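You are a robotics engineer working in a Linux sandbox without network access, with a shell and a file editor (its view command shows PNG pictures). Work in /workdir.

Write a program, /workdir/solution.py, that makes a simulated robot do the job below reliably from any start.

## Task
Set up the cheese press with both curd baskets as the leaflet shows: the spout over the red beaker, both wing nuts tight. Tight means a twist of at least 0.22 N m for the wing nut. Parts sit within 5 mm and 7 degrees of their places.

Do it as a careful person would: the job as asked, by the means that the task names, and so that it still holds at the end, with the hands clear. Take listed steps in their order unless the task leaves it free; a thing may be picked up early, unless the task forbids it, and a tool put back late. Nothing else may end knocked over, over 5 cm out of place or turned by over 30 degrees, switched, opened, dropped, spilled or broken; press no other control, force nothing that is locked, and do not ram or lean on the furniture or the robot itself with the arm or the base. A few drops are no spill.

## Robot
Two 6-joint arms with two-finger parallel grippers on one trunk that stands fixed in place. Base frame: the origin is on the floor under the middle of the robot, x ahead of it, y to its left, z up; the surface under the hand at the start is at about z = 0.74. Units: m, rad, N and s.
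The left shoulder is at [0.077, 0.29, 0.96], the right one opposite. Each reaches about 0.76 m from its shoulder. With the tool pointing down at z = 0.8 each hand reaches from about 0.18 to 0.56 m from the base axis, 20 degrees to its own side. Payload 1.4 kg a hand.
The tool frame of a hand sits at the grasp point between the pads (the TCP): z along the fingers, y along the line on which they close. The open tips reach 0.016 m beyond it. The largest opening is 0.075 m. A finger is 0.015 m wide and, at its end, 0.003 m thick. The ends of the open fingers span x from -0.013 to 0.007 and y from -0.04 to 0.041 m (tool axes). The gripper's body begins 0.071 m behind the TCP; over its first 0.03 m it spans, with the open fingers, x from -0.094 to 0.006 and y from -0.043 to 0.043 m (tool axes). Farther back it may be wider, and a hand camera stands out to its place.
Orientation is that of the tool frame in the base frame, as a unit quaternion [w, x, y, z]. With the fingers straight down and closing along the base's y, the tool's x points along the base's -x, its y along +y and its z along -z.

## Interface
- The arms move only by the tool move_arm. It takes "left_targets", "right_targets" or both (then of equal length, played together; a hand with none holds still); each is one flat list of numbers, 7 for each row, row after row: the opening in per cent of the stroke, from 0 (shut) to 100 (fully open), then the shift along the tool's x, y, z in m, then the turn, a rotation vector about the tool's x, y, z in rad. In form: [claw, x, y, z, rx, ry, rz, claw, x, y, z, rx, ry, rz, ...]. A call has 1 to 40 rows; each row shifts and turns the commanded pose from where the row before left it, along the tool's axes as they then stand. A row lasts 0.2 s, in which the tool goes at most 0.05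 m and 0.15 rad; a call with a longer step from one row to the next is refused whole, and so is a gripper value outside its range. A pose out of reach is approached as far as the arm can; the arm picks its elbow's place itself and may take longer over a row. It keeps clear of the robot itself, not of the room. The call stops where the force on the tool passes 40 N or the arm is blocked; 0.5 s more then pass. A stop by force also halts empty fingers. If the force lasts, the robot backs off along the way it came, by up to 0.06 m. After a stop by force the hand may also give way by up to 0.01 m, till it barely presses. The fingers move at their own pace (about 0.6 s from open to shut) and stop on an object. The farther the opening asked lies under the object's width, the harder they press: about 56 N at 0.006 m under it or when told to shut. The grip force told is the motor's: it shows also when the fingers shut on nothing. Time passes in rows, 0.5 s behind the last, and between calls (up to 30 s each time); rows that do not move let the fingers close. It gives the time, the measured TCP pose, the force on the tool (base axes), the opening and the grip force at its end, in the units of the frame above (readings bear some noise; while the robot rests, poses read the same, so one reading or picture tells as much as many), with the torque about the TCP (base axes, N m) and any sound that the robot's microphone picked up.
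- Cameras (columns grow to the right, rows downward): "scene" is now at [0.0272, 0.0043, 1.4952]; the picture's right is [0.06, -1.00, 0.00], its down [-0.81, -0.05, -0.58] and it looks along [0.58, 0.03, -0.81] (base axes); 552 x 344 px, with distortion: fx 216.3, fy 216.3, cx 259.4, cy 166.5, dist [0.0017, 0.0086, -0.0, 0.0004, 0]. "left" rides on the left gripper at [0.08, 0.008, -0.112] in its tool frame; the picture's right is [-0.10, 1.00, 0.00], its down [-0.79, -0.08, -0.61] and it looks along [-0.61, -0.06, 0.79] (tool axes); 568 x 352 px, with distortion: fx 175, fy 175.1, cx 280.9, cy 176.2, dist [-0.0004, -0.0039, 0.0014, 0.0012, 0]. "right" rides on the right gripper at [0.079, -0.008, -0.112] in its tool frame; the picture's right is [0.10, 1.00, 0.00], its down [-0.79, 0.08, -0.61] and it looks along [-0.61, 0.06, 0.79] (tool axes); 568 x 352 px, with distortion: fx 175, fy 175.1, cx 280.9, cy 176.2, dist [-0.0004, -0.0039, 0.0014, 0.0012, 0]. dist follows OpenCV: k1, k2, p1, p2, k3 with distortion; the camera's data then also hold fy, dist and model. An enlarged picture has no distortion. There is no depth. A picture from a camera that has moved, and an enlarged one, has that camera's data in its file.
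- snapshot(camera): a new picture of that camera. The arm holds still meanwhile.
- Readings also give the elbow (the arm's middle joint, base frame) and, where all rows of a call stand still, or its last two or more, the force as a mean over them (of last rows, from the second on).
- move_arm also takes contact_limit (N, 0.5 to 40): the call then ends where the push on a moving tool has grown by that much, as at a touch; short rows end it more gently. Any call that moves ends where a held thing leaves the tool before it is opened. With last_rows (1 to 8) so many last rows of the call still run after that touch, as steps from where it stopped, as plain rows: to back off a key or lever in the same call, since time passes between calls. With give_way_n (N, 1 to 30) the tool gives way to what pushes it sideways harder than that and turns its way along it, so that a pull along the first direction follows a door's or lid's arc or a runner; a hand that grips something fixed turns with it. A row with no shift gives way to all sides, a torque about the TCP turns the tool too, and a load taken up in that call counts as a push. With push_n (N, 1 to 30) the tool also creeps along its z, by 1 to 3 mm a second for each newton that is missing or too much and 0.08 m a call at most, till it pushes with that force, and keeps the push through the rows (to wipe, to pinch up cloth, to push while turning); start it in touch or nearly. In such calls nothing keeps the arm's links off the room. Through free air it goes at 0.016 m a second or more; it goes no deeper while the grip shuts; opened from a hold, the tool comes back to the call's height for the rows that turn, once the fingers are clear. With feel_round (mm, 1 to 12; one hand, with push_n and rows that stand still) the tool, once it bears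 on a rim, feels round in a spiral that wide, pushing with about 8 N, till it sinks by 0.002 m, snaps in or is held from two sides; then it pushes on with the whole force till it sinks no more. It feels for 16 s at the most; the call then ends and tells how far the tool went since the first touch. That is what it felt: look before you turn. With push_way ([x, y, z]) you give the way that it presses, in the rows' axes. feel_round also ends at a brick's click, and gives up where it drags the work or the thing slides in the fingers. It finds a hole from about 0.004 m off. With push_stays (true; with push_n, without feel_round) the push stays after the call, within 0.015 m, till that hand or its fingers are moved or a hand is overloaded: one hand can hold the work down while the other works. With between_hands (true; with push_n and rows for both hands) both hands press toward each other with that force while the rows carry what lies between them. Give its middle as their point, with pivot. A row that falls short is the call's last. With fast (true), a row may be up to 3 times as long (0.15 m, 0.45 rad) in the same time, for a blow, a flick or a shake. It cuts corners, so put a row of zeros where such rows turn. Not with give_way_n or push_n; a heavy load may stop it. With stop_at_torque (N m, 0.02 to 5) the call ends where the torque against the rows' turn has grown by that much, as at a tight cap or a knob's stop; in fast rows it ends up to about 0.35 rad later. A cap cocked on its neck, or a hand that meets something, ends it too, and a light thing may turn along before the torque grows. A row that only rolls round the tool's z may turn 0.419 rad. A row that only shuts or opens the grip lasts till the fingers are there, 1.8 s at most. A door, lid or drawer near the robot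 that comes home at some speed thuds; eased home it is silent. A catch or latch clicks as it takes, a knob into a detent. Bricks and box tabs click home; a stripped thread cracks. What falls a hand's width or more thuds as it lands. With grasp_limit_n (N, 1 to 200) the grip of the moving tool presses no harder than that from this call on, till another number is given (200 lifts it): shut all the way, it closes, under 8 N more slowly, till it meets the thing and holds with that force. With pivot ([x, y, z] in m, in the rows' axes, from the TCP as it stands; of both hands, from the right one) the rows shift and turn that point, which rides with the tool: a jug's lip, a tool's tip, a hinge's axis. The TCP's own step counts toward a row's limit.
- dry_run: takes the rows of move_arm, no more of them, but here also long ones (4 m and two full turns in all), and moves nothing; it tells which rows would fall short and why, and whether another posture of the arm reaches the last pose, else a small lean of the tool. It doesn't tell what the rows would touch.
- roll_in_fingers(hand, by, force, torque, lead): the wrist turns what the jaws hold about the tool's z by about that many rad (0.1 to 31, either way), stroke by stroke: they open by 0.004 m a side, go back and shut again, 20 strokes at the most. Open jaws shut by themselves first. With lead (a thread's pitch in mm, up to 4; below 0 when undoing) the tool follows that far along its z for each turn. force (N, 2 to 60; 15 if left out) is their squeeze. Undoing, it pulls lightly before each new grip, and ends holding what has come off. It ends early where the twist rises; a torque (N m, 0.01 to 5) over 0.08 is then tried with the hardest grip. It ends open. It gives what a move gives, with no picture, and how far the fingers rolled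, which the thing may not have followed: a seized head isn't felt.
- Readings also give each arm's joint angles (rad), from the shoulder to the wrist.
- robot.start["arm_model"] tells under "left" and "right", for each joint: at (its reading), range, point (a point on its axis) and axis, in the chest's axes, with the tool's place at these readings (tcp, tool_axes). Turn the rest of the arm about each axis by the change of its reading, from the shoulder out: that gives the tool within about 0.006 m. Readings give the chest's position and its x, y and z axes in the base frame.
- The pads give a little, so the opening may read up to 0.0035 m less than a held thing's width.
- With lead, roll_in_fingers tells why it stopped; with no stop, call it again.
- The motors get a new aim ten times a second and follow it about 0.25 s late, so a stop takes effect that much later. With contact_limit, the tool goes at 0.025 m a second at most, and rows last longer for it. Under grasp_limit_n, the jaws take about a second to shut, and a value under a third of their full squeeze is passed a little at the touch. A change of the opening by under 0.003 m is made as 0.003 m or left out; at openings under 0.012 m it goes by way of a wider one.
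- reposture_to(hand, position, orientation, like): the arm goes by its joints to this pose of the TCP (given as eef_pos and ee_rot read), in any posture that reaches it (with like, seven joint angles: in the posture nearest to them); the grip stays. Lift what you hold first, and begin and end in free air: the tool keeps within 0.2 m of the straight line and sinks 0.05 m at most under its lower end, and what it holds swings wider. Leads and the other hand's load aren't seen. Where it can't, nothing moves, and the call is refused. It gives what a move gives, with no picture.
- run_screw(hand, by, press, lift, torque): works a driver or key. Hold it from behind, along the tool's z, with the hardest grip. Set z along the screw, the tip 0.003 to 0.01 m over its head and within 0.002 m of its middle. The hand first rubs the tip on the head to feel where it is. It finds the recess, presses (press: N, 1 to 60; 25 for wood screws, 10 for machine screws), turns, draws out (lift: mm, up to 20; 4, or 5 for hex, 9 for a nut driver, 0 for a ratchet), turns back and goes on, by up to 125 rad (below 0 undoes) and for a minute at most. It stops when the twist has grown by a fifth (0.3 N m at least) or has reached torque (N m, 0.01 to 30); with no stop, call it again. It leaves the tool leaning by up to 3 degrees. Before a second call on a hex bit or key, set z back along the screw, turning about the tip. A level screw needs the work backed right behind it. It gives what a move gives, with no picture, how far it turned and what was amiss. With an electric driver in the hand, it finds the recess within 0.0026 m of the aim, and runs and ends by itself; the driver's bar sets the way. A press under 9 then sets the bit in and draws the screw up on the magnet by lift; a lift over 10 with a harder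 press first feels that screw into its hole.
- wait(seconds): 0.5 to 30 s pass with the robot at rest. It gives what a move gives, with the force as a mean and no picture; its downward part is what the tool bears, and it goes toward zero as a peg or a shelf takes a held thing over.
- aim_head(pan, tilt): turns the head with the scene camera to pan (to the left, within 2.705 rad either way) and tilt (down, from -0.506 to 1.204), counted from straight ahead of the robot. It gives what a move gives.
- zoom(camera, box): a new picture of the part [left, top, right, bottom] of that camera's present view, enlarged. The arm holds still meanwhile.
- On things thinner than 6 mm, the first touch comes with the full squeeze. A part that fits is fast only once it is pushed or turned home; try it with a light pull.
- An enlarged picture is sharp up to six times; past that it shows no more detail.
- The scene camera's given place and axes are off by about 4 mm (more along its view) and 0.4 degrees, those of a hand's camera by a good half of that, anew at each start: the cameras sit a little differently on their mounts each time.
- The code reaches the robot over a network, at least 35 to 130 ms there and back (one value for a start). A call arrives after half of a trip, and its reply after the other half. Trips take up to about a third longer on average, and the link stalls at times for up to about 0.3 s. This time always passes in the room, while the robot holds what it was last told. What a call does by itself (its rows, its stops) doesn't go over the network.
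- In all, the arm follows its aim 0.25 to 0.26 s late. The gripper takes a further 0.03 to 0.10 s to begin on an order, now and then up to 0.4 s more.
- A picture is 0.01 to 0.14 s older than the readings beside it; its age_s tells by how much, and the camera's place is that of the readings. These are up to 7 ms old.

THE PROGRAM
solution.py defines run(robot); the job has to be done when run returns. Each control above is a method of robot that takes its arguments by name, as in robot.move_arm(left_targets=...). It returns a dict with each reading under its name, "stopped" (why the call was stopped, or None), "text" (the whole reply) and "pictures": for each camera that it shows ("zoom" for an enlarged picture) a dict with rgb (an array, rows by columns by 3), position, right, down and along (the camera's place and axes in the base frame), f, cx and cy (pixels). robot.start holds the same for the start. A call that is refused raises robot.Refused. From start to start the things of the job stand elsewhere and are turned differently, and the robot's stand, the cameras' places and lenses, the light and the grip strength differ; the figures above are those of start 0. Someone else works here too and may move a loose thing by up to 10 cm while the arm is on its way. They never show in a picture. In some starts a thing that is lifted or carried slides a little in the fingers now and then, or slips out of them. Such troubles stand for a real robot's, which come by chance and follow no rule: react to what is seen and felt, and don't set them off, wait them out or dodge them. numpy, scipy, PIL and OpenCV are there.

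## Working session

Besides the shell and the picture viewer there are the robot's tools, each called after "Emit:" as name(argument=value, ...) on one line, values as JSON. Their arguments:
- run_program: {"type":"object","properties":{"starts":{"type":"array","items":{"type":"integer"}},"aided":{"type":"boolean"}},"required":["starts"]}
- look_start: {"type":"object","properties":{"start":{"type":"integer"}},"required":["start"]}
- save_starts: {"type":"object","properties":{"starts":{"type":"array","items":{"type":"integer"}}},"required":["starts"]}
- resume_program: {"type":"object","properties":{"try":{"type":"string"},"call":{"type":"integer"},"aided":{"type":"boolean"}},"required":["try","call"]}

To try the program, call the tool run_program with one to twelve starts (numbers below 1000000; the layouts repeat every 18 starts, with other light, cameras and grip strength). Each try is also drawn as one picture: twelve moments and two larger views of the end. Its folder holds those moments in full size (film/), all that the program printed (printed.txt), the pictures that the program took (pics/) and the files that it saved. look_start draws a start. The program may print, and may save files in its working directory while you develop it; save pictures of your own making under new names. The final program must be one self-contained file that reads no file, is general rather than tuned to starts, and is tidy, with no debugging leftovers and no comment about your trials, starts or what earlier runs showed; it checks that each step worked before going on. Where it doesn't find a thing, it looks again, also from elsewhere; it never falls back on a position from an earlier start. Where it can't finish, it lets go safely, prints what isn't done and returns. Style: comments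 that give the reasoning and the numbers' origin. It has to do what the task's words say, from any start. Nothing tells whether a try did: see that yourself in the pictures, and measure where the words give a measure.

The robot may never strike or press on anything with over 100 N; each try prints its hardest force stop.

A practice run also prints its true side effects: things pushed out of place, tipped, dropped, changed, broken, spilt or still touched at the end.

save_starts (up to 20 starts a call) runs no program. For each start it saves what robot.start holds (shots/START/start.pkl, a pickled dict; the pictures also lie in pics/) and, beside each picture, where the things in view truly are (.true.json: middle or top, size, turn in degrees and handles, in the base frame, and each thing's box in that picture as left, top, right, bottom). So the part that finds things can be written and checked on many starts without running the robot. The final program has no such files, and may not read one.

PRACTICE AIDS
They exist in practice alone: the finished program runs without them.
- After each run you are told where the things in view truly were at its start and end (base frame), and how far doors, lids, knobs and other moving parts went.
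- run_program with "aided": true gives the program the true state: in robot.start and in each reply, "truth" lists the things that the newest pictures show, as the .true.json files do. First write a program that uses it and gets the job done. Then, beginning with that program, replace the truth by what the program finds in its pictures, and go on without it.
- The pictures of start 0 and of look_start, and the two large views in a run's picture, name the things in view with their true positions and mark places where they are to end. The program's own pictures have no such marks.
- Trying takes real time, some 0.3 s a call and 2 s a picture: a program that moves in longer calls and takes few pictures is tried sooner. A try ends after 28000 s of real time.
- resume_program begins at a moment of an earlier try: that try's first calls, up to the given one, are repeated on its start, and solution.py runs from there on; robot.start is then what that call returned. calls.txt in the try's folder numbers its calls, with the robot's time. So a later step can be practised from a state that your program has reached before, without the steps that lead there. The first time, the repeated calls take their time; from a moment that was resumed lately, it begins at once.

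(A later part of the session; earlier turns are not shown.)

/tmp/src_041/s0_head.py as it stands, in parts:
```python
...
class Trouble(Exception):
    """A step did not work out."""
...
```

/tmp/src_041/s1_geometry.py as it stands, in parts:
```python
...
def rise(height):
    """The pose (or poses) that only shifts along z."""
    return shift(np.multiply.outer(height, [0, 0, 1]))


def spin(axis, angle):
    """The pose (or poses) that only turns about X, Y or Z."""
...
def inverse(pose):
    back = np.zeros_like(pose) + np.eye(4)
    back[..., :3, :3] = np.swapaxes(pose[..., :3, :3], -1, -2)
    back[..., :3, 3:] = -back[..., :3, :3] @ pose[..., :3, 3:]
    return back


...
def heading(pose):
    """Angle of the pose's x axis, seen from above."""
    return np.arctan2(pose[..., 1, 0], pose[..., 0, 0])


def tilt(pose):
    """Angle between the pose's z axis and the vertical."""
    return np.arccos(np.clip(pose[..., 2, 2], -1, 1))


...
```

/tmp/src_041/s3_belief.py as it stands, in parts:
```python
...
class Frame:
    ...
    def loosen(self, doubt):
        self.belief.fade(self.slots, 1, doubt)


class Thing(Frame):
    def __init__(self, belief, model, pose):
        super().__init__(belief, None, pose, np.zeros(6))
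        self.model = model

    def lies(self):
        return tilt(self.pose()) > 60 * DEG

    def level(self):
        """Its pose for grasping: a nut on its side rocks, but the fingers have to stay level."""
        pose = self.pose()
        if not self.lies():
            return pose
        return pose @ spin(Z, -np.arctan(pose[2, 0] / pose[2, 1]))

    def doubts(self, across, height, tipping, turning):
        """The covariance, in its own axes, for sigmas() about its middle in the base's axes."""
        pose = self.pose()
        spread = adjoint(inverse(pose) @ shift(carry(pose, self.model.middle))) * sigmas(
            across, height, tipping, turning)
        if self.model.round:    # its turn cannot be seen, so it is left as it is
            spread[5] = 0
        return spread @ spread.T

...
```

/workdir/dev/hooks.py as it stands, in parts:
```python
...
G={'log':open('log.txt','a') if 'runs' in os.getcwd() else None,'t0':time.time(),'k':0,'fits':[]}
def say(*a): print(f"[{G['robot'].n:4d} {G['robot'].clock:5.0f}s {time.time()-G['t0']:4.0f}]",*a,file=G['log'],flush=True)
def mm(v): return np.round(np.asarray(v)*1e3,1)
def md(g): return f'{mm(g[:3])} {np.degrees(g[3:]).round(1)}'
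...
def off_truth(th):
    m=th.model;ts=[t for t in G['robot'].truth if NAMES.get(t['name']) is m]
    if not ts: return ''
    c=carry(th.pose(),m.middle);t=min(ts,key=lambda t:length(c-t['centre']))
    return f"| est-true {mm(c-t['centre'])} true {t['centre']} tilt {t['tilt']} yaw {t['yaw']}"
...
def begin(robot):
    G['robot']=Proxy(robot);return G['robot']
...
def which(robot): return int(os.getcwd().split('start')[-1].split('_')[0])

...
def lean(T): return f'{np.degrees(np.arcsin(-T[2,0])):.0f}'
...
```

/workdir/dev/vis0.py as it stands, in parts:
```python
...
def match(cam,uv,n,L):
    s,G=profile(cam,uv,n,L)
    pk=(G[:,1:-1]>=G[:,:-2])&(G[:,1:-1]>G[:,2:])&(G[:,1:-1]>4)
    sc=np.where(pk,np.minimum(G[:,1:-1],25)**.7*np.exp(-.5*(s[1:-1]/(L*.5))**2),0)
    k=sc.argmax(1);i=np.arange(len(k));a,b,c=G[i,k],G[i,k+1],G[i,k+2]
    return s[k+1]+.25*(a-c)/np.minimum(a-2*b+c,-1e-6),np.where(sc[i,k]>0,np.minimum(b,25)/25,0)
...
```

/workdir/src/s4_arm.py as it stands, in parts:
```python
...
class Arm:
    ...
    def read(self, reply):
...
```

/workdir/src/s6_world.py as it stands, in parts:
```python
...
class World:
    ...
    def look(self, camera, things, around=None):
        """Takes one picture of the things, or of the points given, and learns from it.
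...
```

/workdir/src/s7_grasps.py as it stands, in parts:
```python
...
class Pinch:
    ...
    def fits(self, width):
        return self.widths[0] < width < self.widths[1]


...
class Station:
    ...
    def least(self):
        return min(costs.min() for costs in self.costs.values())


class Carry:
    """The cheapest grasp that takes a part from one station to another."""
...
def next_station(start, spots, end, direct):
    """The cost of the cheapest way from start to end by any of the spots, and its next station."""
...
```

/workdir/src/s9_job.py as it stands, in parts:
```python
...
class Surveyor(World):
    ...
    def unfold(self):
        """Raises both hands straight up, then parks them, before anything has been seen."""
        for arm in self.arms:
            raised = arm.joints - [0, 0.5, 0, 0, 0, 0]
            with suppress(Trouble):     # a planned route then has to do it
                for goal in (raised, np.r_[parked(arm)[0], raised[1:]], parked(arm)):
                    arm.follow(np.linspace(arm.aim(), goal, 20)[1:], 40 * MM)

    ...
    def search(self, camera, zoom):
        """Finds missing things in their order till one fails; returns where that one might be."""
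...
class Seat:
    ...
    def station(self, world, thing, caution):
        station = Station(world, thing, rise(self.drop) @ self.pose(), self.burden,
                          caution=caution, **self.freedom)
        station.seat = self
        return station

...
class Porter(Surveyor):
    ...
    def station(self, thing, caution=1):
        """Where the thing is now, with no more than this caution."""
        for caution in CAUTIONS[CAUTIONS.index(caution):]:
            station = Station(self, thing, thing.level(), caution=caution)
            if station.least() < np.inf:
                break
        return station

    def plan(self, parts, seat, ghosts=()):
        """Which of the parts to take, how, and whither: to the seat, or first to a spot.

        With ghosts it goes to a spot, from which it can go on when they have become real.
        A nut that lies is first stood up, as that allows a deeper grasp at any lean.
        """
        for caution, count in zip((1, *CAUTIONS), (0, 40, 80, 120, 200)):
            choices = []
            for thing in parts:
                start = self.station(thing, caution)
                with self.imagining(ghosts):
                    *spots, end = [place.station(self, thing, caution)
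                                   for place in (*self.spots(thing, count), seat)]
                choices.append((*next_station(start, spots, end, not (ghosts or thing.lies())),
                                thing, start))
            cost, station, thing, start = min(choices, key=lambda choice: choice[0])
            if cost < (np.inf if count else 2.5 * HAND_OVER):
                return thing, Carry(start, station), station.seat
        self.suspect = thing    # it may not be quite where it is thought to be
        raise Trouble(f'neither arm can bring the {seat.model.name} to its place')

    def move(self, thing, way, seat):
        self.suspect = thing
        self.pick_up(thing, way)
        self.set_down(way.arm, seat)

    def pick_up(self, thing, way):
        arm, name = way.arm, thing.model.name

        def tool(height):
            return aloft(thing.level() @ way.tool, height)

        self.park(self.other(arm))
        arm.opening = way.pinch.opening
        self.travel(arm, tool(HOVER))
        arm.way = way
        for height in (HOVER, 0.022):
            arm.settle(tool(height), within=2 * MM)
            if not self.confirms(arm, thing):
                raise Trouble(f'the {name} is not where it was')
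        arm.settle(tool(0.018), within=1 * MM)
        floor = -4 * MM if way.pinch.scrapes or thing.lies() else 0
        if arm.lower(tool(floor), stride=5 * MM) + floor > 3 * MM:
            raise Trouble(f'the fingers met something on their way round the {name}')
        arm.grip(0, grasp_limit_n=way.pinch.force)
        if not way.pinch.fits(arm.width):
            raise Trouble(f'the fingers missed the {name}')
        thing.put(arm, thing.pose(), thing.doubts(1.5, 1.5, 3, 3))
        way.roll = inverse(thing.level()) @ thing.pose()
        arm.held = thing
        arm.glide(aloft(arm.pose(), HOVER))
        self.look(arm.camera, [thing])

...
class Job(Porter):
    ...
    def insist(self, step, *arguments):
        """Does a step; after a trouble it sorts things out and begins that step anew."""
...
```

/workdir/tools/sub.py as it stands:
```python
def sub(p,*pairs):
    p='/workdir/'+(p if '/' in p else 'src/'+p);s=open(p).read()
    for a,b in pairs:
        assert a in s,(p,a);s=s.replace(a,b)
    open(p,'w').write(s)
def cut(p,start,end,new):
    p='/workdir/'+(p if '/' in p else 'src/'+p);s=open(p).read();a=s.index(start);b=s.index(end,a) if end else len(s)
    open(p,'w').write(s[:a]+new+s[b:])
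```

```bash
cd /workdir; cat > tools/rolled.py <<'E'
import re,glob,sys
for f in sorted(glob.glob('/workdir/runs/0[3-9]*/log.txt')):
    if int(f.split('/')[3][:3])<int(sys.argv[1]): continue
    cur=None
    for l in open(f):
        t=re.match(r'\[ *(\d+) +(\d+)s',l)
        if '>> move wing nut' in l: cur=[f.split('/')[3],t[1],l.split('] ',2)[2].strip()[:60]];w=None
        elif cur:
            m=re.search(r'grip \w+ 0.0 -> ([\d.]+)',l)
            if m and w is None: w=float(m[1]);t0=int(t[2]);cur.append(f'w={w}')
            m=re.search(r'arrival (.*)',l)
            if m: cur.append(m[1])
            if '== moved' in l or 'TROUBLE' in l:
                if w and (w<42.7 or len(sys.argv)>2): print(*cur,f'+{int(t[2])-t0}s','OK' if 'moved' in l else l.split('TROUBLE')[1].split('@')[0][-45:])
                cur=None
E
python tools/rolled.py 30 | cut -c1-230
```

```text
031_start13 804 right pinch 0 cost 2.4 lean -30>60 to press [0.591 0.098 0.9 w=42.2 +47s ; the commanded pose is now the measured one 
031_start13 978 right pinch 0 cost 3.2 lean 35>35 to chassis [ 0.479 -0.33   w=42.2 +82s  the wing nut does not go into its place 
031_start2 1023 left pinch 1 cost 3.1 lean -20>-20 to chassis [0.341 0.384 0 w=15.2 +102s  the wing nut does not go into its place 
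035_start0 665 right pinch 0 cost 3.9 lean 35>-55 to press [0.395 0.059 0.9 w=42.0 +45s OK
035_start11 807 left pinch 0 cost 2.9 lean -35>55 to press [0.45  0.061 0.95 w=42.2 +41s OK
035_start13 791 right pinch 0 cost 2.4 lean -30>60 to press [0.593 0.099 0.9 w=42.2 +33s ; the commanded pose is now the measured one 
035_start14 641 left pinch 0 cost 2.2 lean 39>-50 to press [0.404 0.289 0.95 w=41.6 +33s ; the commanded pose is now the measured one 
035_start17 677 right pinch 0 cost 3.2 lean -29>60 to press [0.399 0.251 0.9 w=42.1 +76s OK
035_start17 836 right pinch 1 cost 5.9 lean -10>-10 to chassis [ 0.26  -0.10 w=14.8 +20s OK
035_start17 875 left pinch 0 cost 2.7 lean 35>-54 to press [0.395 0.075 0.95 w=42.1 +40s OK
035_start3 682 left pinch 0 cost 2.2 lean 49>-40 to press [0.482 0.271 0.95 w=42.3 +37s OK
036_start48 724 right pinch 0 cost 2.2 lean -30 to press [0.561 0.115 0.949] w=42.2 lean 57 slid [-0.9  0.8  3.2] [4.2 2.2 2.8] +36s ; the commanded pose is now the measured one 
036_start52 621 right pinch 0 cost 2.6 lean -25 to press [0.556 0.059 0.95 ] w=42.1 lean 64 slid [-1.7  0.9  0.6] [4.7 0.8 2. ] +27s OK
036_start52 905 right pinch 0 cost 0.9 lean 25 to chassis [ 0.381 -0.115  0. w=42.6 +3s the wing nut has slid too far in the fingers 
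041_start54 1043 right pinch 0 cost 4.2 lean 36 to press [0.395 0.061 0.95 ] w=42.1 lean -55 slid [ 1.6 -0.2  4.3] [2.1 0.2 1.2] +38s OK
041_start56 897 left pinch 1 cost 4.6 lean -20 to chassis [ 0.356 -0.013  0. w=15.6 lean -5 slid [ 3.3 -2.2  4.3] [ -1.3 -15.3  -1.3] +20s OK
041_start56 931 right pinch 0 cost 2.1 lean -34 to press [0.28  0.114 0.954] w=42.1 lean 54 slid [-0.5 -0.1  0.8] [-0.2  0.4  0.4] +5s ; the commanded pose is now the measured one 
041_start56 1136 left pinch 2 cost 9.6 lean -30 to chassis [0.29  0.374 0.748 w=42.1 lean -30 slid [-0.4  0.1  3.6] [0.4 0.4 0.1] +9s ; the commanded pose is now the measured one 
041_start62 598 left pinch 0 cost 2.6 lean -28 to press [0.486 0.124 0.951] w=42.0 lean 63 slid [-1.4  0.2  1.5] [1.4 1.4 1.3] +30s  the wing nut is not seen in the hand 
041_start62 770 left pinch 0 cost 5.7 lean 0 to press [0.487 0.124 0.951] w=41.6 lean 89 slid [-1.9  0.1  3.2] [ 0.6 -1.5 -1.2] +71s OK
041_start67 1002 right pinch 0 cost 3.1 lean -25 to press [0.589 0.09  0.952] w=42.0 lean 64 slid [-0.6 -0.3  1.9] [-0.6  0.3 -0.7] +84s  the wing nut is not seen in the hand 
041_start68 1079 right pinch 0 cost 2.2 lean -34 to press [0.405 0.111 0.95 ] w=42.2 lean 53 slid [-1.3  0.4  1.1] [-0.5  1.  -0.2] +10s ; the commanded pose is now the measured one 
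041_start68 1122 left pinch 1 cost 2.9 lean -5 to chassis [ 0.279 -0.011  0.7 w=13.9 lean -6 slid [-0.6 -3.6  3.9] [ 2.2  1.  -4.3] +25s OK
041_start68 1175 left pinch 0 cost 3.0 lean 35 to press [0.404 0.11  0.951] w=42.2 lean -54 slid [ 1.4 -0.   3.6] [ 0.4 -0.7  0.6] +60s OK
041_start70 640 right pinch 0 cost 2.6 lean -25 to press [0.55  0.053 0.951] w=42.1 lean 62 slid [-1.3  0.8  1.4] [2.9 2.3 1.7] +30s OK
041_start70 974 left pinch 0 cost 2.3 lean 35 to press [0.374 0.066 0.954] w=41.4 lean -54 slid [-1.9  0.2  2.4] [-1.6 -0.8 -0.3] +26s OK
```

```bash
cd /workdir; cat > /tmp/e2.py <<'E'
import sys;sys.path.insert(0,'/workdir/tools')
from sub import *
cut('s3_belief.py',"    def level(self):","    def doubts(",'''    def roll(self):
        """How far a nut that lies has rolled toward one wing; it comes to rest at 16 degrees."""
        pose = self.pose()
        return np.arctan(pose[2, 0] / pose[2, 1]) if self.lies() else 0

    def level(self):
        """Its pose for grasping: a nut on its side rocks, but the fingers have to stay level."""
        roll = self.roll()
        kept = TILT[0] * DEG * np.sign(roll) * (abs(roll) > 8 * DEG)
        return rise(0.029 * abs(kept)) @ self.pose() @ spin(Z, kept - roll)

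''')
sub('s3_belief.py',("class Thing(Frame):","TILT = [0]\n\n\nclass Thing(Frame):"))
sub('s9_job.py',("        way.roll = inverse(thing.level()) @ thing.pose()\n","        way.roll = spin(Z, heading(inverse(thing.level()) @ thing.pose()))\n"),
("""                choices.append((*next_station(start, spots, end, not (ghosts or thing.lies())),
                                thing, start))
""","""                direct = not ghosts and abs(thing.roll()) < 8 * DEG
                choices.append((*next_station(start, spots, end, direct), thing, start))
"""),
("A nut that lies is first stood up, as that allows a deeper grasp at any lean.","A nut that has rolled is held too poorly to go far, so it is first stood up."),
("floor = -4 * MM if way","floor = -5 * MM if way"))
E
python /tmp/e2.py; cat > dev/x_roll.py <<'E'
from hooks import *
V=[(0,35,58),(12,35,51),(0,10,58),(8,20,51),(12,12,51)]
def hop(job,nut,lying):
    start=job.station(nut);best=None
    for n in (30,90):
        spots=[s for s in job.spots(nut,n) if (tilt(s.place)>1)==lying]
        for s in spots:
            c=Carry(start,s.station(job,nut,1))
            if lying is False and c.pinch is PINCHES[NUT][3]: continue
            if c.cost<np.inf and(best is None or c.cost<best[0].cost): best=c,s
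        if best: return best
def go(robot):
    job=Job(begin(robot));G['minutes']=36;G['most']=99
    job.unfold();job.insist(job.get_ready);k=which(robot)
    _sd=job.set_down
    def set_down(arm,seat):
        if G.get('test'):
            th=arm.held;a=th.local.copy();arm.read(job.robot.wait(seconds=20));th.loosen(th.doubts(1,1,3,3));sc=job.look(arm.camera,[th])
            say('CREEP',G['test'],'w',mm(arm.width),md(gap(a,th.local)),sc,'inhand',md(gap(arm.way.tool,inverse(th.local))))
            if not arm.way.pinch.fits(arm.width): raise Trouble('lost while waiting')
        _sd(arm,seat)
    job.set_down=set_down
    def cycle():
        nonlocal k
        nut=min(job.all(NUT),key=lambda n:job.station(n).least()-3*(n is job.suspect));G['test']=None
        for p in PINCHES[NUT][:3]: p.force,p.opening=35,.058
        TILT[0]=0
        if abs(nut.roll())>8*DEG:
            v=V[k%len(V)];TILT[0]=v[0]
            for p in PINCHES[NUT][:3]: p.force,p.opening=v[1],v[2]*MM
            way=hop(job,nut,False)
            if way:
                k+=1;G['test']=v
                try: job.move(nut,*way)
                except Trouble as t: say('RESULT',v,'FAIL',t);raise
                finally: G['test']=None
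                say('RESULT',v,'OK',off_truth(nut));return
        way=hop(job,nut,True)
        if not way: raise Trouble('no hop')
        job.move(nut,*way)
    try:
        for _ in range(16): job.insist(cycle)
    except (Enough,Trouble) as e: say('ENOUGH',e)
E
cat > solution.py <<'E'
import sys;sys.path.insert(0,'/workdir/dev')
from x_roll import go
def run(robot):
    go(robot)
E
cd dev; python -c "import x_roll"; cd ..; tools/both.sh dev/plan_test.py "0 2 4 6" "7 9 13 14" 2>&1 | cut -c1-250
```

```text
0 bea:r1/3.0/>50 win:r1/5.0/>-50 win:r1/5.5/>75 sw l110 sw l110 8s
/workdir/dev/plan_test.py:15: RuntimeWarning: invalid value encountered in arcsin
  lean=lambda T:f'{np.degrees(np.arcsin(-T[2,0])):.0f}';m=th.model
2 ASIDE:r3/8.8/>-20 win:r1/4.2/>nan win:r1/3.2/>-55 sw l110 sw l110 13s
4 bar:r0/1.0/>-0+l0/1.9/>35 win:r1/3.2/>60 win:r1/5.5/>-5+l0/2.3/>-40 sw l110 sw l110 15s
6 bar:r0/0.9/>-0+r3/4.1/>50 was:r0/3.9/>60 win:r1/4.5/>nan win:r1/5.5/>85 sw l110 sw r110 8s
7 PULL:r [-31. -17.   0.] grip [ 91.  -3. 107.] lean 60 q [ 0.3  0.5  0.4 -1.9  0.5  0.3] free 41 bar:r0/0.4/>10+r2/3.5/>-40 was:r0/3.4/>50 win:r1/3.2/>60 win:r1/6.3/>20+r1/4.2/>85 sw l110 sw r110 11s
9 win:r1/3.4/>60 win:r1/5.1/>85 sw l110 sw l110 9s
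13 PULL:l [-33.  12.   0.] grip [-92.  -1. 107.] lean 60 q [-0.8  0.3  0.7 -1.8  0.8  0.6] free 50 bar:r3/4.1/>50 was:r0/4.1/>60 win:r1/5.0/>-35+l0/1.7/>50 win:r1/6.3/>40+r1/5.9/>30+l0/2.4/>-40 sw l110 sw l110 21s
14 bar:r3/4.1/>45 win:r1/5.9/>-15+r1/3.4/>65 win:r1/6.4/>-80 sw l110 sw l110 23s
```

Emit:
run_program(starts=[72,73,74,75,76,77,78,79,80,81,82,83], aided=true)

```text
start 72: the program ran to its end; ended at 949 s after 865 calls; force stops 0; side effects: none; picture: runs/043_start72/film.png
truly, at the start (base frame, m): press base middle [0.414, 0.154, 0.851], turned 92.0 degrees; whey beaker middle [0.192, 0.127, 0.756], turned -53.0 degrees; spouted tray middle [0.246, -0.07, 0.749], turned -87.0 degrees; drip plate middle [0.447, -0.055, 0.752], turned -87.0 degrees; curd basket middle [0.268, 0.376, 0.766], turned 147.0 degrees; wooden follower middle [0.269, 0.523, 0.756], turned 83.0 degrees; curd basket middle [0.433, 0.396, 0.766], turned 158.0 degrees; wooden follower middle [0.464, 0.53, 0.756], turned 156.0 degrees; press bar middle [0.336, -0.304, 0.749], turned 12.0 degrees; steel washer middle [0.341, -0.194, 0.757], turned -102.0 degrees; steel washer middle [0.387, -0.204, 0.757], turned -102.0 degrees; wing nut middle [0.536, -0.1, 0.748], turned 101.0 degrees; wing nut middle [0.232, -0.171, 0.756], turned 33.0 degrees; parts board middle [0.317, -0.189, 0.748], turned -102.0 degrees
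truly, at the end (base frame, m): press base middle [0.414, 0.154, 0.851], turned 92.0 degrees; whey beaker middle [0.192, 0.127, 0.756], turned -53.0 degrees; spouted tray middle [0.246, -0.07, 0.749], turned -87.0 degrees; drip plate middle [0.447, -0.055, 0.752], turned -87.0 degrees; curd basket middle [0.268, 0.376, 0.766], turned 147.0 degrees; wooden follower middle [0.269, 0.523, 0.756], turned 83.0 degrees; curd basket middle [0.433, 0.396, 0.766], turned 158.0 degrees; wooden follower middle [0.464, 0.53, 0.756], turned 156.0 degrees; press bar middle [0.336, -0.304, 0.749], turned 12.0 degrees; steel washer middle [0.341, -0.194, 0.757], turned -102.0 degrees; steel washer middle [0.387, -0.204, 0.757], turned -102.0 degrees; wing nut middle [0.37, -0.105, 0.751], turned 131.0 degrees; wing nut middle [0.232, -0.171, 0.756], turned 33.0 degrees; parts board middle [0.317, -0.189, 0.748], turned -102.0 degrees
Trouble: no hop.
Trouble: a wing nut is not found.
Trouble: no hop.
Trouble: no hop.
Trouble: no hop.
Trouble: no hop.
Trouble: no hop.
Trouble: no hop.
Trouble: no hop.
Trouble: no hop.

start 73: the program ran to its end; ended at 1136 s after 957 calls; force stops 0; side effects: none; picture: runs/043_start73/film.png
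truly, at the start (base frame, m): press base middle [0.451, 0.06, 0.851], turned -175.0 degrees; whey beaker middle [0.286, 0.012, 0.756], turned -163.0 degrees; spouted tray middle [0.297, -0.145, 0.749], turned -156.0 degrees; drip plate middle [0.519, -0.15, 0.752], turned -104.0 degrees; curd basket middle [0.287, 0.241, 0.766], turned 110.0 degrees; wooden follower middle [0.28, 0.418, 0.756], turned -92.0 degrees; curd basket middle [0.488, 0.248, 0.766], turned 9.0 degrees; wooden follower middle [0.559, 0.427, 0.756], turned -32.0 degrees; press bar middle [0.548, -0.377, 0.749], turned -176.0 degrees; steel washer middle [0.36, -0.291, 0.757], turned -93.0 degrees; steel washer middle [0.407, -0.293, 0.757], turned -93.0 degrees; wing nut middle [0.492, -0.257, 0.748], turned -90.0 degrees; wing nut middle [0.312, -0.288, 0.759], turned -93.0 degrees; parts board middle [0.335, -0.29, 0.748], turned -93.0 degrees
truly, at the end (base frame, m): press base middle [0.451, 0.06, 0.851], turned -175.0 degrees; whey beaker middle [0.286, 0.012, 0.756], turned -163.0 degrees; spouted tray middle [0.297, -0.145, 0.749], turned -156.0 degrees; drip plate middle [0.519, -0.15, 0.752], turned -104.0 degrees; curd basket middle [0.287, 0.241, 0.766], turned 110.0 degrees; wooden follower middle [0.28, 0.418, 0.756], turned -92.0 degrees; curd basket middle [0.488, 0.248, 0.766], turned 9.0 degrees; wooden follower middle [0.559, 0.427, 0.756], turned -32.0 degrees; press bar middle [0.548, -0.377, 0.749], turned -176.0 degrees; steel washer middle [0.36, -0.291, 0.757], turned -93.0 degrees; steel washer middle [0.407, -0.293, 0.757], turned -93.0 degrees; wing nut middle [0.408, -0.209, 0.751], turned 2.0 degrees; wing nut middle [0.42, -0.194, 0.751], turned 161.0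 degrees; parts board middle [0.335, -0.29, 0.748], turned -93.0 degrees; leaflet middle [0.784, 0.048, 0.873], turned -106.0 degrees
Trouble: no hop.
Trouble: no hop.
Trouble: no hop.
Trouble: no hop.
Trouble: no hop.
Trouble: no hop.
Trouble: no hop.
Trouble: no hop.
Trouble: no hop.
Trouble: no hop.
Trouble: no hop.
Trouble: no hop.
Trouble: no hop.

start 74: the program ran to its end; ended at 1200 s after 970 calls; force stops 0; side effects: curd nut is still touched; picture: runs/043_start74/film.png
truly, at the start (base frame, m): press base middle [0.368, 0.137, 0.851], turned 178.0 degrees; whey beaker middle [0.335, 0.47, 0.756], turned 92.0 degrees; spouted tray middle [0.24, -0.052, 0.749], turned -98.0 degrees; drip plate middle [0.421, -0.04, 0.752], turned -86.0 degrees; curd basket middle [0.361, 0.315, 0.766], turned 88.0 degrees; wooden follower middle [0.247, 0.615, 0.756], turned -179.0 degrees; curd basket middle [0.463, 0.475, 0.766], turned -121.0 degrees; wooden follower middle [0.514, 0.318, 0.756], turned -112.0 degrees; press bar middle [0.425, -0.355, 0.749], turned 6.0 degrees; steel washer middle [0.373, -0.194, 0.757], turned -92.0 degrees; steel washer middle [0.42, -0.195, 0.757], turned -92.0 degrees; wing nut middle [0.187, 0.05, 0.748], turned 147.0 degrees; wing nut middle [0.591, -0.121, 0.748], turned -75.0 degrees; parts board middle [0.348, -0.193, 0.748], turned -92.0 degrees
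truly, at the end (base frame, m): press base middle [0.368, 0.137, 0.851], turned 178.0 degrees; whey beaker middle [0.335, 0.47, 0.756], turned 92.0 degrees; spouted tray middle [0.24, -0.052, 0.749], turned -98.0 degrees; drip plate middle [0.421, -0.04, 0.752], turned -86.0 degrees; curd basket middle [0.361, 0.315, 0.766], turned 88.0 degrees; wooden follower middle [0.247, 0.615, 0.756], turned -179.0 degrees; curd basket middle [0.463, 0.475, 0.766], turned -121.0 degrees; wooden follower middle [0.514, 0.318, 0.756], turned -112.0 degrees; press bar middle [0.425, -0.355, 0.749], turned 6.0 degrees; steel washer middle [0.373, -0.194, 0.757], turned -92.0 degrees; steel washer middle [0.42, -0.195, 0.757], turned -92.0 degrees; wing nut middle [0.276, 0.496, 0.787], turned -99.0 degrees; wing nut middle [0.503, -0.121, 0.751], turned -146.0 degrees
Trouble: neither hand gets a view.
Trouble: no hop.
Trouble: the wing nut is not seen where it was let go.
Trouble: no hop.
Trouble: a wing nut is not found.

start 75: the program ran to its end; ended at 933 s after 728 calls; force stops 0; side effects: none; picture: runs/043_start75/film.png
truly, at the start (base frame, m): press base middle [0.505, 0.175, 0.851], turned 89.0 degrees; whey beaker middle [0.309, 0.168, 0.756], turned -13.0 degrees; spouted tray middle [0.344, -0.066, 0.749], turned -85.0 degrees; drip plate middle [0.575, -0.042, 0.752], turned -128.0 degrees; curd basket middle [0.325, 0.278, 0.766], turned 147.0 degrees; wooden follower middle [0.311, 0.425, 0.756], turned 173.0 degrees; curd basket middle [0.46, 0.368, 0.766], turned -91.0 degrees; wooden follower middle [0.511, 0.544, 0.756], turned -16.0 degrees; press bar middle [0.433, -0.304, 0.749], turned -157.0 degrees; steel washer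 middle [0.456, -0.187, 0.757], turned -99.0 degrees; steel washer middle [0.502, -0.194, 0.757], turned -99.0 degrees; wing nut middle [0.298, -0.193, 0.748], turned -86.0 degrees; wing nut middle [0.607, -0.166, 0.748], turned -25.0 degrees; parts board middle [0.431, -0.183, 0.748], turned -99.0 degrees
truly, at the end (base frame, m): press base middle [0.505, 0.175, 0.851], turned 89.0 degrees; whey beaker middle [0.309, 0.168, 0.756], turned -13.0 degrees; spouted tray middle [0.344, -0.066, 0.749], turned -85.0 degrees; drip plate middle [0.575, -0.042, 0.752], turned -128.0 degrees; curd basket middle [0.325, 0.278, 0.766], turned 147.0 degrees; wooden follower middle [0.311, 0.425, 0.756], turned 173.0 degrees; curd basket middle [0.46, 0.368, 0.766], turned -91.0 degrees; wooden follower middle [0.511, 0.544, 0.756], turned -16.0 degrees; press bar middle [0.433, -0.304, 0.749], turned -157.0 degrees; steel washer middle [0.456, -0.187, 0.757], turned -99.0 degrees; steel washer middle [0.502, -0.194, 0.757], turned -99.0 degrees; wing nut middle [0.464, -0.075, 0.751], turned -151.0 degrees; wing nut middle [0.607, -0.166, 0.748], turned -25.0 degrees; parts board middle [0.431, -0.183, 0.748], turned -99.0 degrees
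Trouble: no hop.
Trouble: no hop.
Trouble: no hop.
Trouble: no hop.
Trouble: no hop.
Trouble: a wing nut is not found.
Trouble: no hop.
Trouble: no hop.
Trouble: no hop.
Trouble: no hop.

start 76: the program ran to its end; ended at 1076 s after 865 calls; force stops 0; side effects: none; picture: runs/043_start76/film.png
truly, at the start (base frame, m): press base middle [0.481, 0.145, 0.851], turned -85.0 degrees; whey beaker middle [0.255, 0.089, 0.756], turned 176.0 degrees; spouted tray middle [0.319, -0.055, 0.749], turned -90.0 degrees; drip plate middle [0.559, -0.06, 0.752], turned 14.0 degrees; curd basket middle [0.267, 0.265, 0.766], turned -120.0 degrees; wooden follower middle [0.314, 0.55, 0.756], turned 14.0 degrees; curd basket middle [0.569, 0.356, 0.766], turned 31.0 degrees; wooden follower middle [0.433, 0.453, 0.756], turned 78.0 degrees; press bar middle [0.311, -0.31, 0.749], turned 54.0 degrees; steel washer middle [0.42, -0.168, 0.757], turned -90.0 degrees; steel washer middle [0.467, -0.168, 0.757], turned -90.0 degrees; wing nut middle [0.213, -0.029, 0.748], turned 90.0 degrees; wing nut middle [0.258, -0.152, 0.748], turned -60.0 degrees; parts board middle [0.395, -0.168, 0.748], turned -90.0 degrees
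truly, at the end (base frame, m): press base middle [0.481, 0.145, 0.851], turned -85.0 degrees; whey beaker middle [0.315, 0.03, 0.756], turned 169.0 degrees; spouted tray middle [0.319, -0.055, 0.749], turned -90.0 degrees; drip plate middle [0.559, -0.06, 0.752], turned 14.0 degrees; curd basket middle [0.267, 0.265, 0.766], turned -120.0 degrees; wooden follower middle [0.314, 0.55, 0.756], turned 14.0 degrees; curd basket middle [0.569, 0.356, 0.766], turned 31.0 degrees; wooden follower middle [0.433, 0.453, 0.756], turned 78.0 degrees; press bar middle [0.311, -0.31, 0.749], turned 54.0 degrees; steel washer middle [0.42, -0.168, 0.757], turned -90.0 degrees; steel washer middle [0.467, -0.168, 0.757], turned -90.0 degrees; wing nut middle [0.35, 0.132, 0.751], turned -66.0 degrees; wing nut middle [0.258, -0.152, 0.748], turned -60.0 degrees
Trouble: the wing nut is not seen where it was let go.
Trouble: no hop.
Trouble: a wing nut is not found.
Trouble: no hop.
Trouble: no hop.
Trouble: no hop.
Trouble: no hop.
Trouble: no hop.
Trouble: no hop.
Trouble: no hop.

start 77: the program ran to its end; ended at 1158 s after 908 calls; force stops 0; side effects: none; picture: runs/043_start77/film.png
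truly, at the start (base frame, m): press base middle [0.444, 0.059, 0.851], turned 89.0 degrees; whey beaker middle [0.593, 0.113, 0.756], turned -152.0 degrees; spouted tray middle [0.404, -0.16, 0.749], turned -86.0 degrees; drip plate middle [0.638, -0.062, 0.752], turned -112.0 degrees; curd basket middle [0.41, 0.289, 0.766], turned -93.0 degrees; wooden follower middle [0.43, 0.435, 0.756], turned 109.0 degrees; curd basket middle [0.566, 0.293, 0.766], turned -111.0 degrees; wooden follower middle [0.673, 0.436, 0.756], turned 65.0 degrees; press bar middle [0.485, -0.335, 0.749], turned 3.0 degrees; steel washer middle [0.484, -0.269, 0.757], turned -90.0 degrees; steel washer middle [0.531, -0.269, 0.757], turned -90.0 degrees; wing nut middle [0.574, -0.205, 0.748], turned -151.0 degrees; wing nut middle [0.624, -0.271, 0.748], turned -153.0 degrees; parts board middle [0.459, -0.269, 0.748], turned -90.0 degrees
truly, at the end (base frame, m): press base middle [0.444, 0.059, 0.851], turned 89.0 degrees; whey beaker middle [0.593, 0.113, 0.756], turned -152.0 degrees; spouted tray middle [0.404, -0.16, 0.749], turned -86.0 degrees; drip plate middle [0.638, -0.062, 0.752], turned -112.0 degrees; curd basket middle [0.41, 0.289, 0.766], turned -93.0 degrees; wooden follower middle [0.43, 0.435, 0.756], turned 109.0 degrees; curd basket middle [0.566, 0.293, 0.766], turned -111.0 degrees; wooden follower middle [0.673, 0.436, 0.756], turned 65.0 degrees; press bar middle [0.485, -0.335, 0.749], turned 3.0 degrees; steel washer middle [0.484, -0.269, 0.757], turned -90.0 degrees; steel washer middle [0.531, -0.269, 0.757], turned -90.0 degrees; wing nut middle [0.546, -0.196, 0.751], turned -159.0 degrees; wing nut middle [0.624, -0.271, 0.748], turned -153.0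 degrees; parts board middle [0.459, -0.269, 0.748], turned -90.0 degrees
Trouble: no hop.
Trouble: a wing nut is not found.
Trouble: no hop.
Trouble: no hop.
Trouble: a wing nut is not found.
Trouble: a wing nut is not found.

start 78: the program ran to its end; ended at 975 s after 690 calls; force stops 0; side effects: none; picture: runs/043_start78/film.png
truly, at the start (base frame, m): press base middle [0.502, 0.063, 0.851], turned -96.0 degrees; whey beaker middle [0.349, 0.096, 0.756], turned -36.0 degrees; spouted tray middle [0.362, -0.14, 0.749], turned -96.0 degrees; drip plate middle [0.56, -0.153, 0.752], turned -62.0 degrees; curd basket middle [0.34, 0.27, 0.766], turned -73.0 degrees; wooden follower middle [0.429, 0.508, 0.756], turned -114.0 degrees; curd basket middle [0.5, 0.255, 0.766], turned -90.0 degrees; wooden follower middle [0.579, 0.402, 0.756], turned 132.0 degrees; press bar middle [0.394, -0.347, 0.749], turned 8.0 degrees; steel washer middle [0.47, -0.268, 0.757], turned -90.0 degrees; steel washer middle [0.517, -0.268, 0.757], turned -90.0 degrees; wing nut middle [0.553, -0.328, 0.748], turned 17.0 degrees; wing nut middle [0.273, 0.056, 0.748], turned -99.0 degrees; parts board middle [0.445, -0.268, 0.748], turned -90.0 degrees
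truly, at the end (base frame, m): press base middle [0.502, 0.063, 0.851], turned -96.0 degrees; whey beaker middle [0.349, 0.096, 0.756], turned -36.0 degrees; spouted tray middle [0.362, -0.14, 0.749], turned -96.0 degrees; drip plate middle [0.56, -0.153, 0.752], turned -62.0 degrees; curd basket middle [0.34, 0.27, 0.766], turned -73.0 degrees; wooden follower middle [0.429, 0.508, 0.756], turned -114.0 degrees; curd basket middle [0.5, 0.255, 0.766], turned -90.0 degrees; wooden follower middle [0.579, 0.402, 0.756], turned 132.0 degrees; press bar middle [0.394, -0.347, 0.749], turned 8.0 degrees; steel washer middle [0.47, -0.268, 0.757], turned -90.0 degrees; steel washer middle [0.517, -0.268, 0.757], turned -90.0 degrees; wing nut middle [0.553, -0.328, 0.748], turned 17.0 degrees; wing nut middle [0.346, -0.046, 0.751], turned 27.0 degrees; leaflet middle [0.827, 0.146, 0.873], turned -87.0 degrees
Trouble: a wing nut is not found.
Trouble: a wing nut is not found.
Trouble: no hop.
Trouble: no hop.

start 79: the program ran to its end; ended at 1040 s after 804 calls; force stops 0; side effects: none; picture: runs/043_start79/film.png
truly, at the start (base frame, m): press base middle [0.526, 0.05, 0.851], turned -90.0 degrees; whey beaker middle [0.341, 0.142, 0.756], turned 155.0 degrees; spouted tray middle [0.42, -0.151, 0.749], turned -86.0 degrees; drip plate middle [0.647, -0.155, 0.752], turned 84.0 degrees; curd basket middle [0.385, 0.316, 0.766], turned 2.0 degrees; wooden follower middle [0.382, 0.474, 0.756], turned -30.0 degrees; curd basket middle [0.596, 0.243, 0.766], turned -159.0 degrees; wooden follower middle [0.623, 0.407, 0.756], turned 83.0 degrees; press bar middle [0.493, -0.438, 0.749], turned -62.0 degrees; steel washer middle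 [0.468, -0.254, 0.757], turned -89.0 degrees; steel washer middle [0.515, -0.253, 0.757], turned -89.0 degrees; wing nut middle [0.545, -0.126, 0.748], turned 120.0 degrees; wing nut middle [0.352, -0.35, 0.748], turned 38.0 degrees; parts board middle [0.443, -0.255, 0.748], turned -89.0 degrees
truly, at the end (base frame, m): press base middle [0.526, 0.05, 0.851], turned -90.0 degrees; whey beaker middle [0.341, 0.142, 0.756], turned 155.0 degrees; spouted tray middle [0.42, -0.151, 0.749], turned -86.0 degrees; drip plate middle [0.647, -0.155, 0.752], turned 84.0 degrees; curd basket middle [0.385, 0.316, 0.766], turned 2.0 degrees; wooden follower middle [0.382, 0.474, 0.756], turned -30.0 degrees; curd basket middle [0.596, 0.243, 0.766], turned -159.0 degrees; wooden follower middle [0.623, 0.407, 0.756], turned 83.0 degrees; press bar middle [0.493, -0.438, 0.749], turned -62.0 degrees; steel washer middle [0.468, -0.254, 0.757], turned -89.0 degrees; steel washer middle [0.515, -0.253, 0.757], turned -89.0 degrees; wing nut middle [0.545, -0.126, 0.748], turned 120.0 degrees; wing nut middle [0.366, -0.342, 0.751], turned 54.0 degrees; parts board middle [0.443, -0.255, 0.748], turned -89.0 degrees
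Trouble: no hop.
Trouble: no hop.
Trouble: no hop.
Trouble: no hop.
Trouble: a wing nut is not found.
Trouble: a wing nut is not found.

start 80: the program ran to its end; ended at 554 s after 594 calls; force stops 0; side effects: none; picture: runs/043_start80/film.png
truly, at the start (base frame, m): press base middle [0.446, 0.204, 0.851], turned -79.0 degrees; whey beaker middle [0.279, 0.246, 0.756], turned 130.0 degrees; spouted tray middle [0.407, 0.001, 0.749], turned -85.0 degrees; drip plate middle [0.334, -0.265, 0.752], turned -83.0 degrees; curd basket middle [0.336, 0.471, 0.766], turned 155.0 degrees; wooden follower middle [0.321, 0.654, 0.756], turned -40.0 degrees; curd basket middle [0.521, 0.421, 0.766], turned 3.0 degrees; wooden follower middle [0.618, 0.556, 0.756], turned -119.0 degrees; press bar middle [0.505, -0.236, 0.749], turned -103.0 degrees; steel washer middle [0.336, -0.113, 0.757], turned -96.0 degrees; steel washer middle [0.383, -0.117, 0.757], turned -96.0 degrees; wing nut middle [0.274, -0.116, 0.756], turned -51.0 degrees; wing nut middle [0.283, 0.035, 0.748], turned -9.0 degrees; parts board middle [0.311, -0.11, 0.748], turned -96.0 degrees
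truly, at the end (base frame, m): press base middle [0.446, 0.204, 0.851], turned -79.0 degrees; whey beaker middle [0.279, 0.246, 0.756], turned 130.0 degrees; spouted tray middle [0.407, 0.001, 0.749], turned -85.0 degrees; drip plate middle [0.334, -0.265, 0.752], turned -83.0 degrees; curd basket middle [0.336, 0.471, 0.766], turned 155.0 degrees; wooden follower middle [0.321, 0.654, 0.756], turned -40.0 degrees; curd basket middle [0.521, 0.421, 0.766], turned 3.0 degrees; wooden follower middle [0.618, 0.556, 0.756], turned -119.0 degrees; press bar middle [0.505, -0.236, 0.749], turned -103.0 degrees; steel washer middle [0.336, -0.113, 0.757], turned -96.0 degrees; steel washer middle [0.383, -0.117, 0.757], turned -96.0 degrees; wing nut middle [0.274, -0.116, 0.756], turned -51.0 degrees; wing nut middle [0.317, 0.126, 0.751], turned 175.0 degrees
Trouble: the wing nut is not seen where it was let go.
Trouble: no hop.
Trouble: no hop.
Trouble: no hop.
Trouble: no hop.
Trouble: no hop.
Trouble: no hop.
Trouble: no hop.
Trouble: no hop.
Trouble: no hop.
Trouble: no hop.

start 81: the program ran to its end; ended at 1069 s after 1006 calls; force stops 0; side effects: none; picture: runs/043_start81/film.png
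truly, at the start (base frame, m): press base middle [0.38, 0.067, 0.851], turned -10.0 degrees; whey beaker middle [0.317, 0.27, 0.756], turned 166.0 degrees; spouted tray middle [0.233, -0.132, 0.749], turned -97.0 degrees; drip plate middle [0.456, -0.124, 0.752], turned -81.0 degrees; curd basket middle [0.21, 0.293, 0.766], turned -175.0 degrees; wooden follower middle [0.278, 0.448, 0.756], turned 136.0 degrees; curd basket middle [0.455, 0.264, 0.766], turned 109.0 degrees; wooden follower middle [0.526, 0.427, 0.756], turned -2.0 degrees; press bar middle [0.339, -0.338, 0.749], turned -173.0 degrees; steel washer middle [0.356, -0.24, 0.757], turned -88.0 degrees; steel washer middle [0.403, -0.238, 0.757], turned -88.0 degrees; wing nut middle [0.239, -0.408, 0.748], turned 170.0 degrees; wing nut middle [0.547, -0.229, 0.748], turned 145.0 degrees; parts board middle [0.331, -0.24, 0.748], turned -88.0 degrees
truly, at the end (base frame, m): press base middle [0.38, 0.067, 0.851], turned -10.0 degrees; whey beaker middle [0.317, 0.27, 0.756], turned 166.0 degrees; spouted tray middle [0.233, -0.132, 0.749], turned -97.0 degrees; drip plate middle [0.456, -0.124, 0.752], turned -81.0 degrees; curd basket middle [0.21, 0.293, 0.766], turned -175.0 degrees; wooden follower middle [0.278, 0.448, 0.756], turned 136.0 degrees; curd basket middle [0.455, 0.264, 0.766], turned 109.0 degrees; wooden follower middle [0.526, 0.427, 0.756], turned -2.0 degrees; press bar middle [0.339, -0.338, 0.749], turned -173.0 degrees; steel washer middle [0.356, -0.24, 0.757], turned -88.0 degrees; steel washer middle [0.403, -0.238, 0.757], turned -88.0 degrees; wing nut middle [0.239, -0.408, 0.748], turned 170.0 degrees; wing nut middle [0.485, -0.271, 0.751], turned 156.0 degrees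; parts board middle [0.331, -0.24, 0.748], turned -88.0 degrees; leaflet middle [0.707, 0.081, 0.873], turned -80.0 degrees
Trouble: the wing nut is not where it was.
Trouble: no hop.
Trouble: no hop.
Trouble: no hop.
Trouble: no hop.
Trouble: no hop.
Trouble: no hop.
Trouble: no hop.
Trouble: no hop.
Trouble: no hop.
Trouble: no hop.

start 82: the program ran to its end; ended at 613 s after 569 calls; force stops 0; side effects: none; picture: runs/043_start82/film.png
truly, at the start (base frame, m): press base middle [0.331, 0.072, 0.851], turned -88.0 degrees; whey beaker middle [0.506, 0.132, 0.756], turned -121.0 degrees; spouted tray middle [0.229, -0.134, 0.749], turned -105.0 degrees; drip plate middle [0.536, -0.047, 0.752], turned -83.0 degrees; curd basket middle [0.253, 0.281, 0.766], turned 4.0 degrees; wooden follower middle [0.288, 0.457, 0.756], turned -136.0 degrees; curd basket middle [0.47, 0.31, 0.766], turned 65.0 degrees; wooden follower middle [0.526, 0.464, 0.756], turned 173.0 degrees; press bar middle [0.404, -0.439, 0.749], turned 138.0 degrees; steel washer middle [0.452, -0.165, 0.757], turned -84.0 degrees; steel washer middle [0.498, -0.16, 0.757], turned -84.0 degrees; wing nut middle [0.18, 0.112, 0.748], turned 65.0 degrees; wing nut middle [0.431, -0.292, 0.748], turned 162.0 degrees; parts board middle [0.427, -0.167, 0.748], turned -84.0 degrees
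truly, at the end (base frame, m): press base middle [0.331, 0.072, 0.851], turned -88.0 degrees; whey beaker middle [0.506, 0.132, 0.756], turned -121.0 degrees; spouted tray middle [0.229, -0.134, 0.749], turned -105.0 degrees; drip plate middle [0.536, -0.047, 0.752], turned -83.0 degrees; curd basket middle [0.253, 0.281, 0.766], turned 4.0 degrees; wooden follower middle [0.288, 0.457, 0.756], turned -136.0 degrees; curd basket middle [0.47, 0.31, 0.766], turned 65.0 degrees; wooden follower middle [0.526, 0.464, 0.756], turned 173.0 degrees; press bar middle [0.404, -0.439, 0.749], turned 138.0 degrees; steel washer middle [0.452, -0.165, 0.757], turned -84.0 degrees; steel washer middle [0.498, -0.16, 0.757], turned -84.0 degrees; wing nut middle [0.18, 0.112, 0.748], turned 65.0 degrees; wing nut middle [0.446, -0.25, 0.751], turned 79.0 degrees
Trouble: neither hand gets a view.
Trouble: the wing nut is not seen where it was let go.
Trouble: no hop.
Trouble: no hop.
Trouble: no hop.
Trouble: no hop.
Trouble: no hop.
Trouble: no hop.
Trouble: no hop.
Trouble: no hop.
Trouble: no hop.
Trouble: no hop.

start 83: the program ran to its end; ended at 957 s after 709 calls; force stops 0; side effects: none; picture: runs/043_start83/film.png
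truly, at the start (base frame, m): press base middle [0.426, 0.15, 0.851], turned -90.0 degrees; whey beaker middle [0.263, 0.215, 0.756], turned -106.0 degrees; spouted tray middle [0.305, -0.048, 0.749], turned -91.0 degrees; drip plate middle [0.499, -0.065, 0.752], turned -90.0 degrees; curd basket middle [0.41, 0.363, 0.766], turned -81.0 degrees; wooden follower middle [0.352, 0.538, 0.756], turned 167.0 degrees; curd basket middle [0.563, 0.355, 0.766], turned -1.0 degrees; wooden follower middle [0.49, 0.561, 0.756], turned -41.0 degrees; press bar middle [0.447, -0.3, 0.749], turned -178.0 degrees; steel washer middle [0.531, -0.205, 0.757], turned -81.0 degrees; steel washer middle [0.578, -0.197, 0.757], turned -81.0 degrees; wing nut middle [0.32, -0.204, 0.748], turned -130.0 degrees; wing nut middle [0.59, 0.114, 0.748], turned 38.0 degrees; parts board middle [0.506, -0.208, 0.748], turned -81.0 degrees
truly, at the end (base frame, m): press base middle [0.426, 0.15, 0.851], turned -90.0 degrees; whey beaker middle [0.263, 0.215, 0.756], turned -106.0 degrees; spouted tray middle [0.305, -0.048, 0.749], turned -91.0 degrees; drip plate middle [0.499, -0.065, 0.752], turned -90.0 degrees; curd basket middle [0.41, 0.363, 0.766], turned -81.0 degrees; wooden follower middle [0.352, 0.538, 0.756], turned 167.0 degrees; curd basket middle [0.563, 0.355, 0.766], turned -1.0 degrees; wooden follower middle [0.49, 0.561, 0.756], turned -41.0 degrees; press bar middle [0.447, -0.3, 0.749], turned -178.0 degrees; steel washer middle [0.531, -0.205, 0.757], turned -81.0 degrees; steel washer middle [0.578, -0.197, 0.757], turned -81.0 degrees; wing nut middle [0.356, -0.129, 0.751], turned -159.0 degrees; wing nut middle [0.59, 0.114, 0.748], turned 38.0 degrees
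Trouble: no hop.
Trouble: a wing nut is not found.
Trouble: a wing nut is not found.
Trouble: no hop.
Trouble: no hop.
```

```bash
cd /workdir; grep -h "CREEP\|RESULT" runs/043*/log.txt | cut -c19-150 | sed 's/| est-true.*//' | sort | awk '{print}' | head -90
```

```text
 CREEP (0, 10, 58) w 42.3 [ 0.  -0.1  0. ] [-0.  -0.1 -0.2] [np.float64(0.8661656169325713)] inhand [ 1.  -2.3  3. ] [-15.1  -0.   -
 CREEP (0, 10, 58) w 42.4 [ 0.  -0.  -0.2] [-0.1 -0.2  0.1] [np.float64(0.7990148901004759)] inhand [ 1.2 -1.6  1.5] [-10.7  -0.9  1
 CREEP (0, 10, 58) w 42.4 [ 0.  -0.1 -0. ] [-0.2 -0.   0.1] [np.float64(0.8414014724287243)] inhand [ 1.9 -1.6  4.4] [-12.6   0.5  1
 CREEP (0, 10, 58) w 42.6 [ 0.1 -0.1 -0.7] [-0.  -0.5  0.1] [np.float64(0.8415112176727023)] inhand [ 2.8 -2.1  3. ] [-10.8  -1.8  1
 CREEP (0, 10, 58) w 42.6 [-0.  -0.1 -0.1] [-0.3 -0.   0.1] [np.float64(0.8460124778910706)] inhand [ 1.  -2.5  2.6] [-10.8  -0.   1
 CREEP (0, 35, 58) w 42.1 [-0.  -0.1 -0.2] [-0.1 -0.1  0.2] [np.float64(0.8349498066093248)] inhand [ 2.4 -2.3  3.1] [-12.7  -0.3  1
 CREEP (0, 35, 58) w 42.2 [-0.   0.   0.1] [-0.1 -0.  -0.1] [np.float64(0.8575292758332548)] inhand [2.  1.2 5.1] [14.6 -0.7 -7.4]
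 CREEP (0, 35, 58) w 42.2 [-0.  -0.1 -0.1] [-0.2  0.1  0.1] [np.float64(0.8459539114158043)] inhand [ 2.4 -2.1  2. ] [-10.9  -0.2  1
 CREEP (12, 12, 51) w 43.3 [ 0. -0. -0.] [-0.1  0.  -0. ] [np.float64(0.8340271323317462)] inhand [-3.9 -1.3 -2.5] [-2.2 -0.2  3.5]
 CREEP (12, 12, 51) w 43.4 [-0.  -0.  -0.1] [ 0.   0.1 -0. ] [np.float64(0.8409189612134722)] inhand [-5.5  0.9 -0.9] [ 3.  -0.3 -3.
 CREEP (12, 12, 51) w 43.7 [-0.  0. -0.] [-0.  -0.  -0.1] [np.float64(0.9066709423378904)] inhand [ 1.4 -0.9 -0.5] [-4.4  0.1 -0.8]
 CREEP (12, 35, 51) w 42.8 [ 0.   0.1 -0. ] [-0.   0.1  0.1] [np.float64(0.9049758171052081)] inhand [ 0.3  1.2 -3.3] [4.1 0.3 1.5]
 CREEP (12, 35, 51) w 42.9 [-0.1 -0.  -0.1] [-0.1  0.2 -0. ] [np.float64(0.8410296134789496)] inhand [-3.2  0.5 -1.9] [ 2.4 -1.2 -2.
 CREEP (12, 35, 51) w 43.0 [ 0.  -0.  -0.1] [-0.  -0.1  0.1] [np.float64(0.8780587913881943)] inhand [-0.6 -0.8 -1.3] [-2.1 -0.3  1.
 CREEP (12, 35, 51) w 43.0 [ 0.  -0.1  0. ] [-0.   0.   0.1] [np.float64(0.8630951814965415)] inhand [ 1.8 -1.1 -2.9] [-4.3  0.6 -1.
 CREEP (8, 20, 51) w 42.9 [ 0.  -0.   0.1] [ 0.  -0.1 -0.1] [np.float64(0.8529008808916924)] inhand [0.2 1.  0.3] [ 5.9  0.2 -6.4]
 CREEP (8, 20, 51) w 42.9 [-0.   0.  -0.3] [ 0.1  0.1 -0.1] [np.float64(0.8152440136468412)] inhand [-1.7  0.8 -2.1] [ 5.4 -1.  -6.1
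 CREEP (8, 20, 51) w 42.9 [-0.  -0.1 -0.3] [-0.   0.2 -0.1] [np.float64(0.8312376199636717)] inhand [-1.6  0.8 -2.2] [ 5.9 -0.3 -5.8
 RESULT (0, 10, 58) OK 
 RESULT (0, 10, 58) OK 
 RESULT (0, 10, 58) OK 
 RESULT (0, 10, 58) OK 
 RESULT (0, 35, 58) OK 
 RESULT (0, 35, 58) OK 
 RESULT (0, 35, 58) OK 
 RESULT (12, 12, 51) OK 
 RESULT (12, 12, 51) OK 
 RESULT (12, 12, 51) OK 
 RESULT (12, 35, 51) OK 
 RESULT (12, 35, 51) OK 
 RESULT (12, 35, 51) OK 
 RESULT (12, 35, 51) OK 
 RESULT (8, 20, 51) OK 
 RESULT (8, 20, 51) OK 
 RESULT (8, 20, 51) OK 
```

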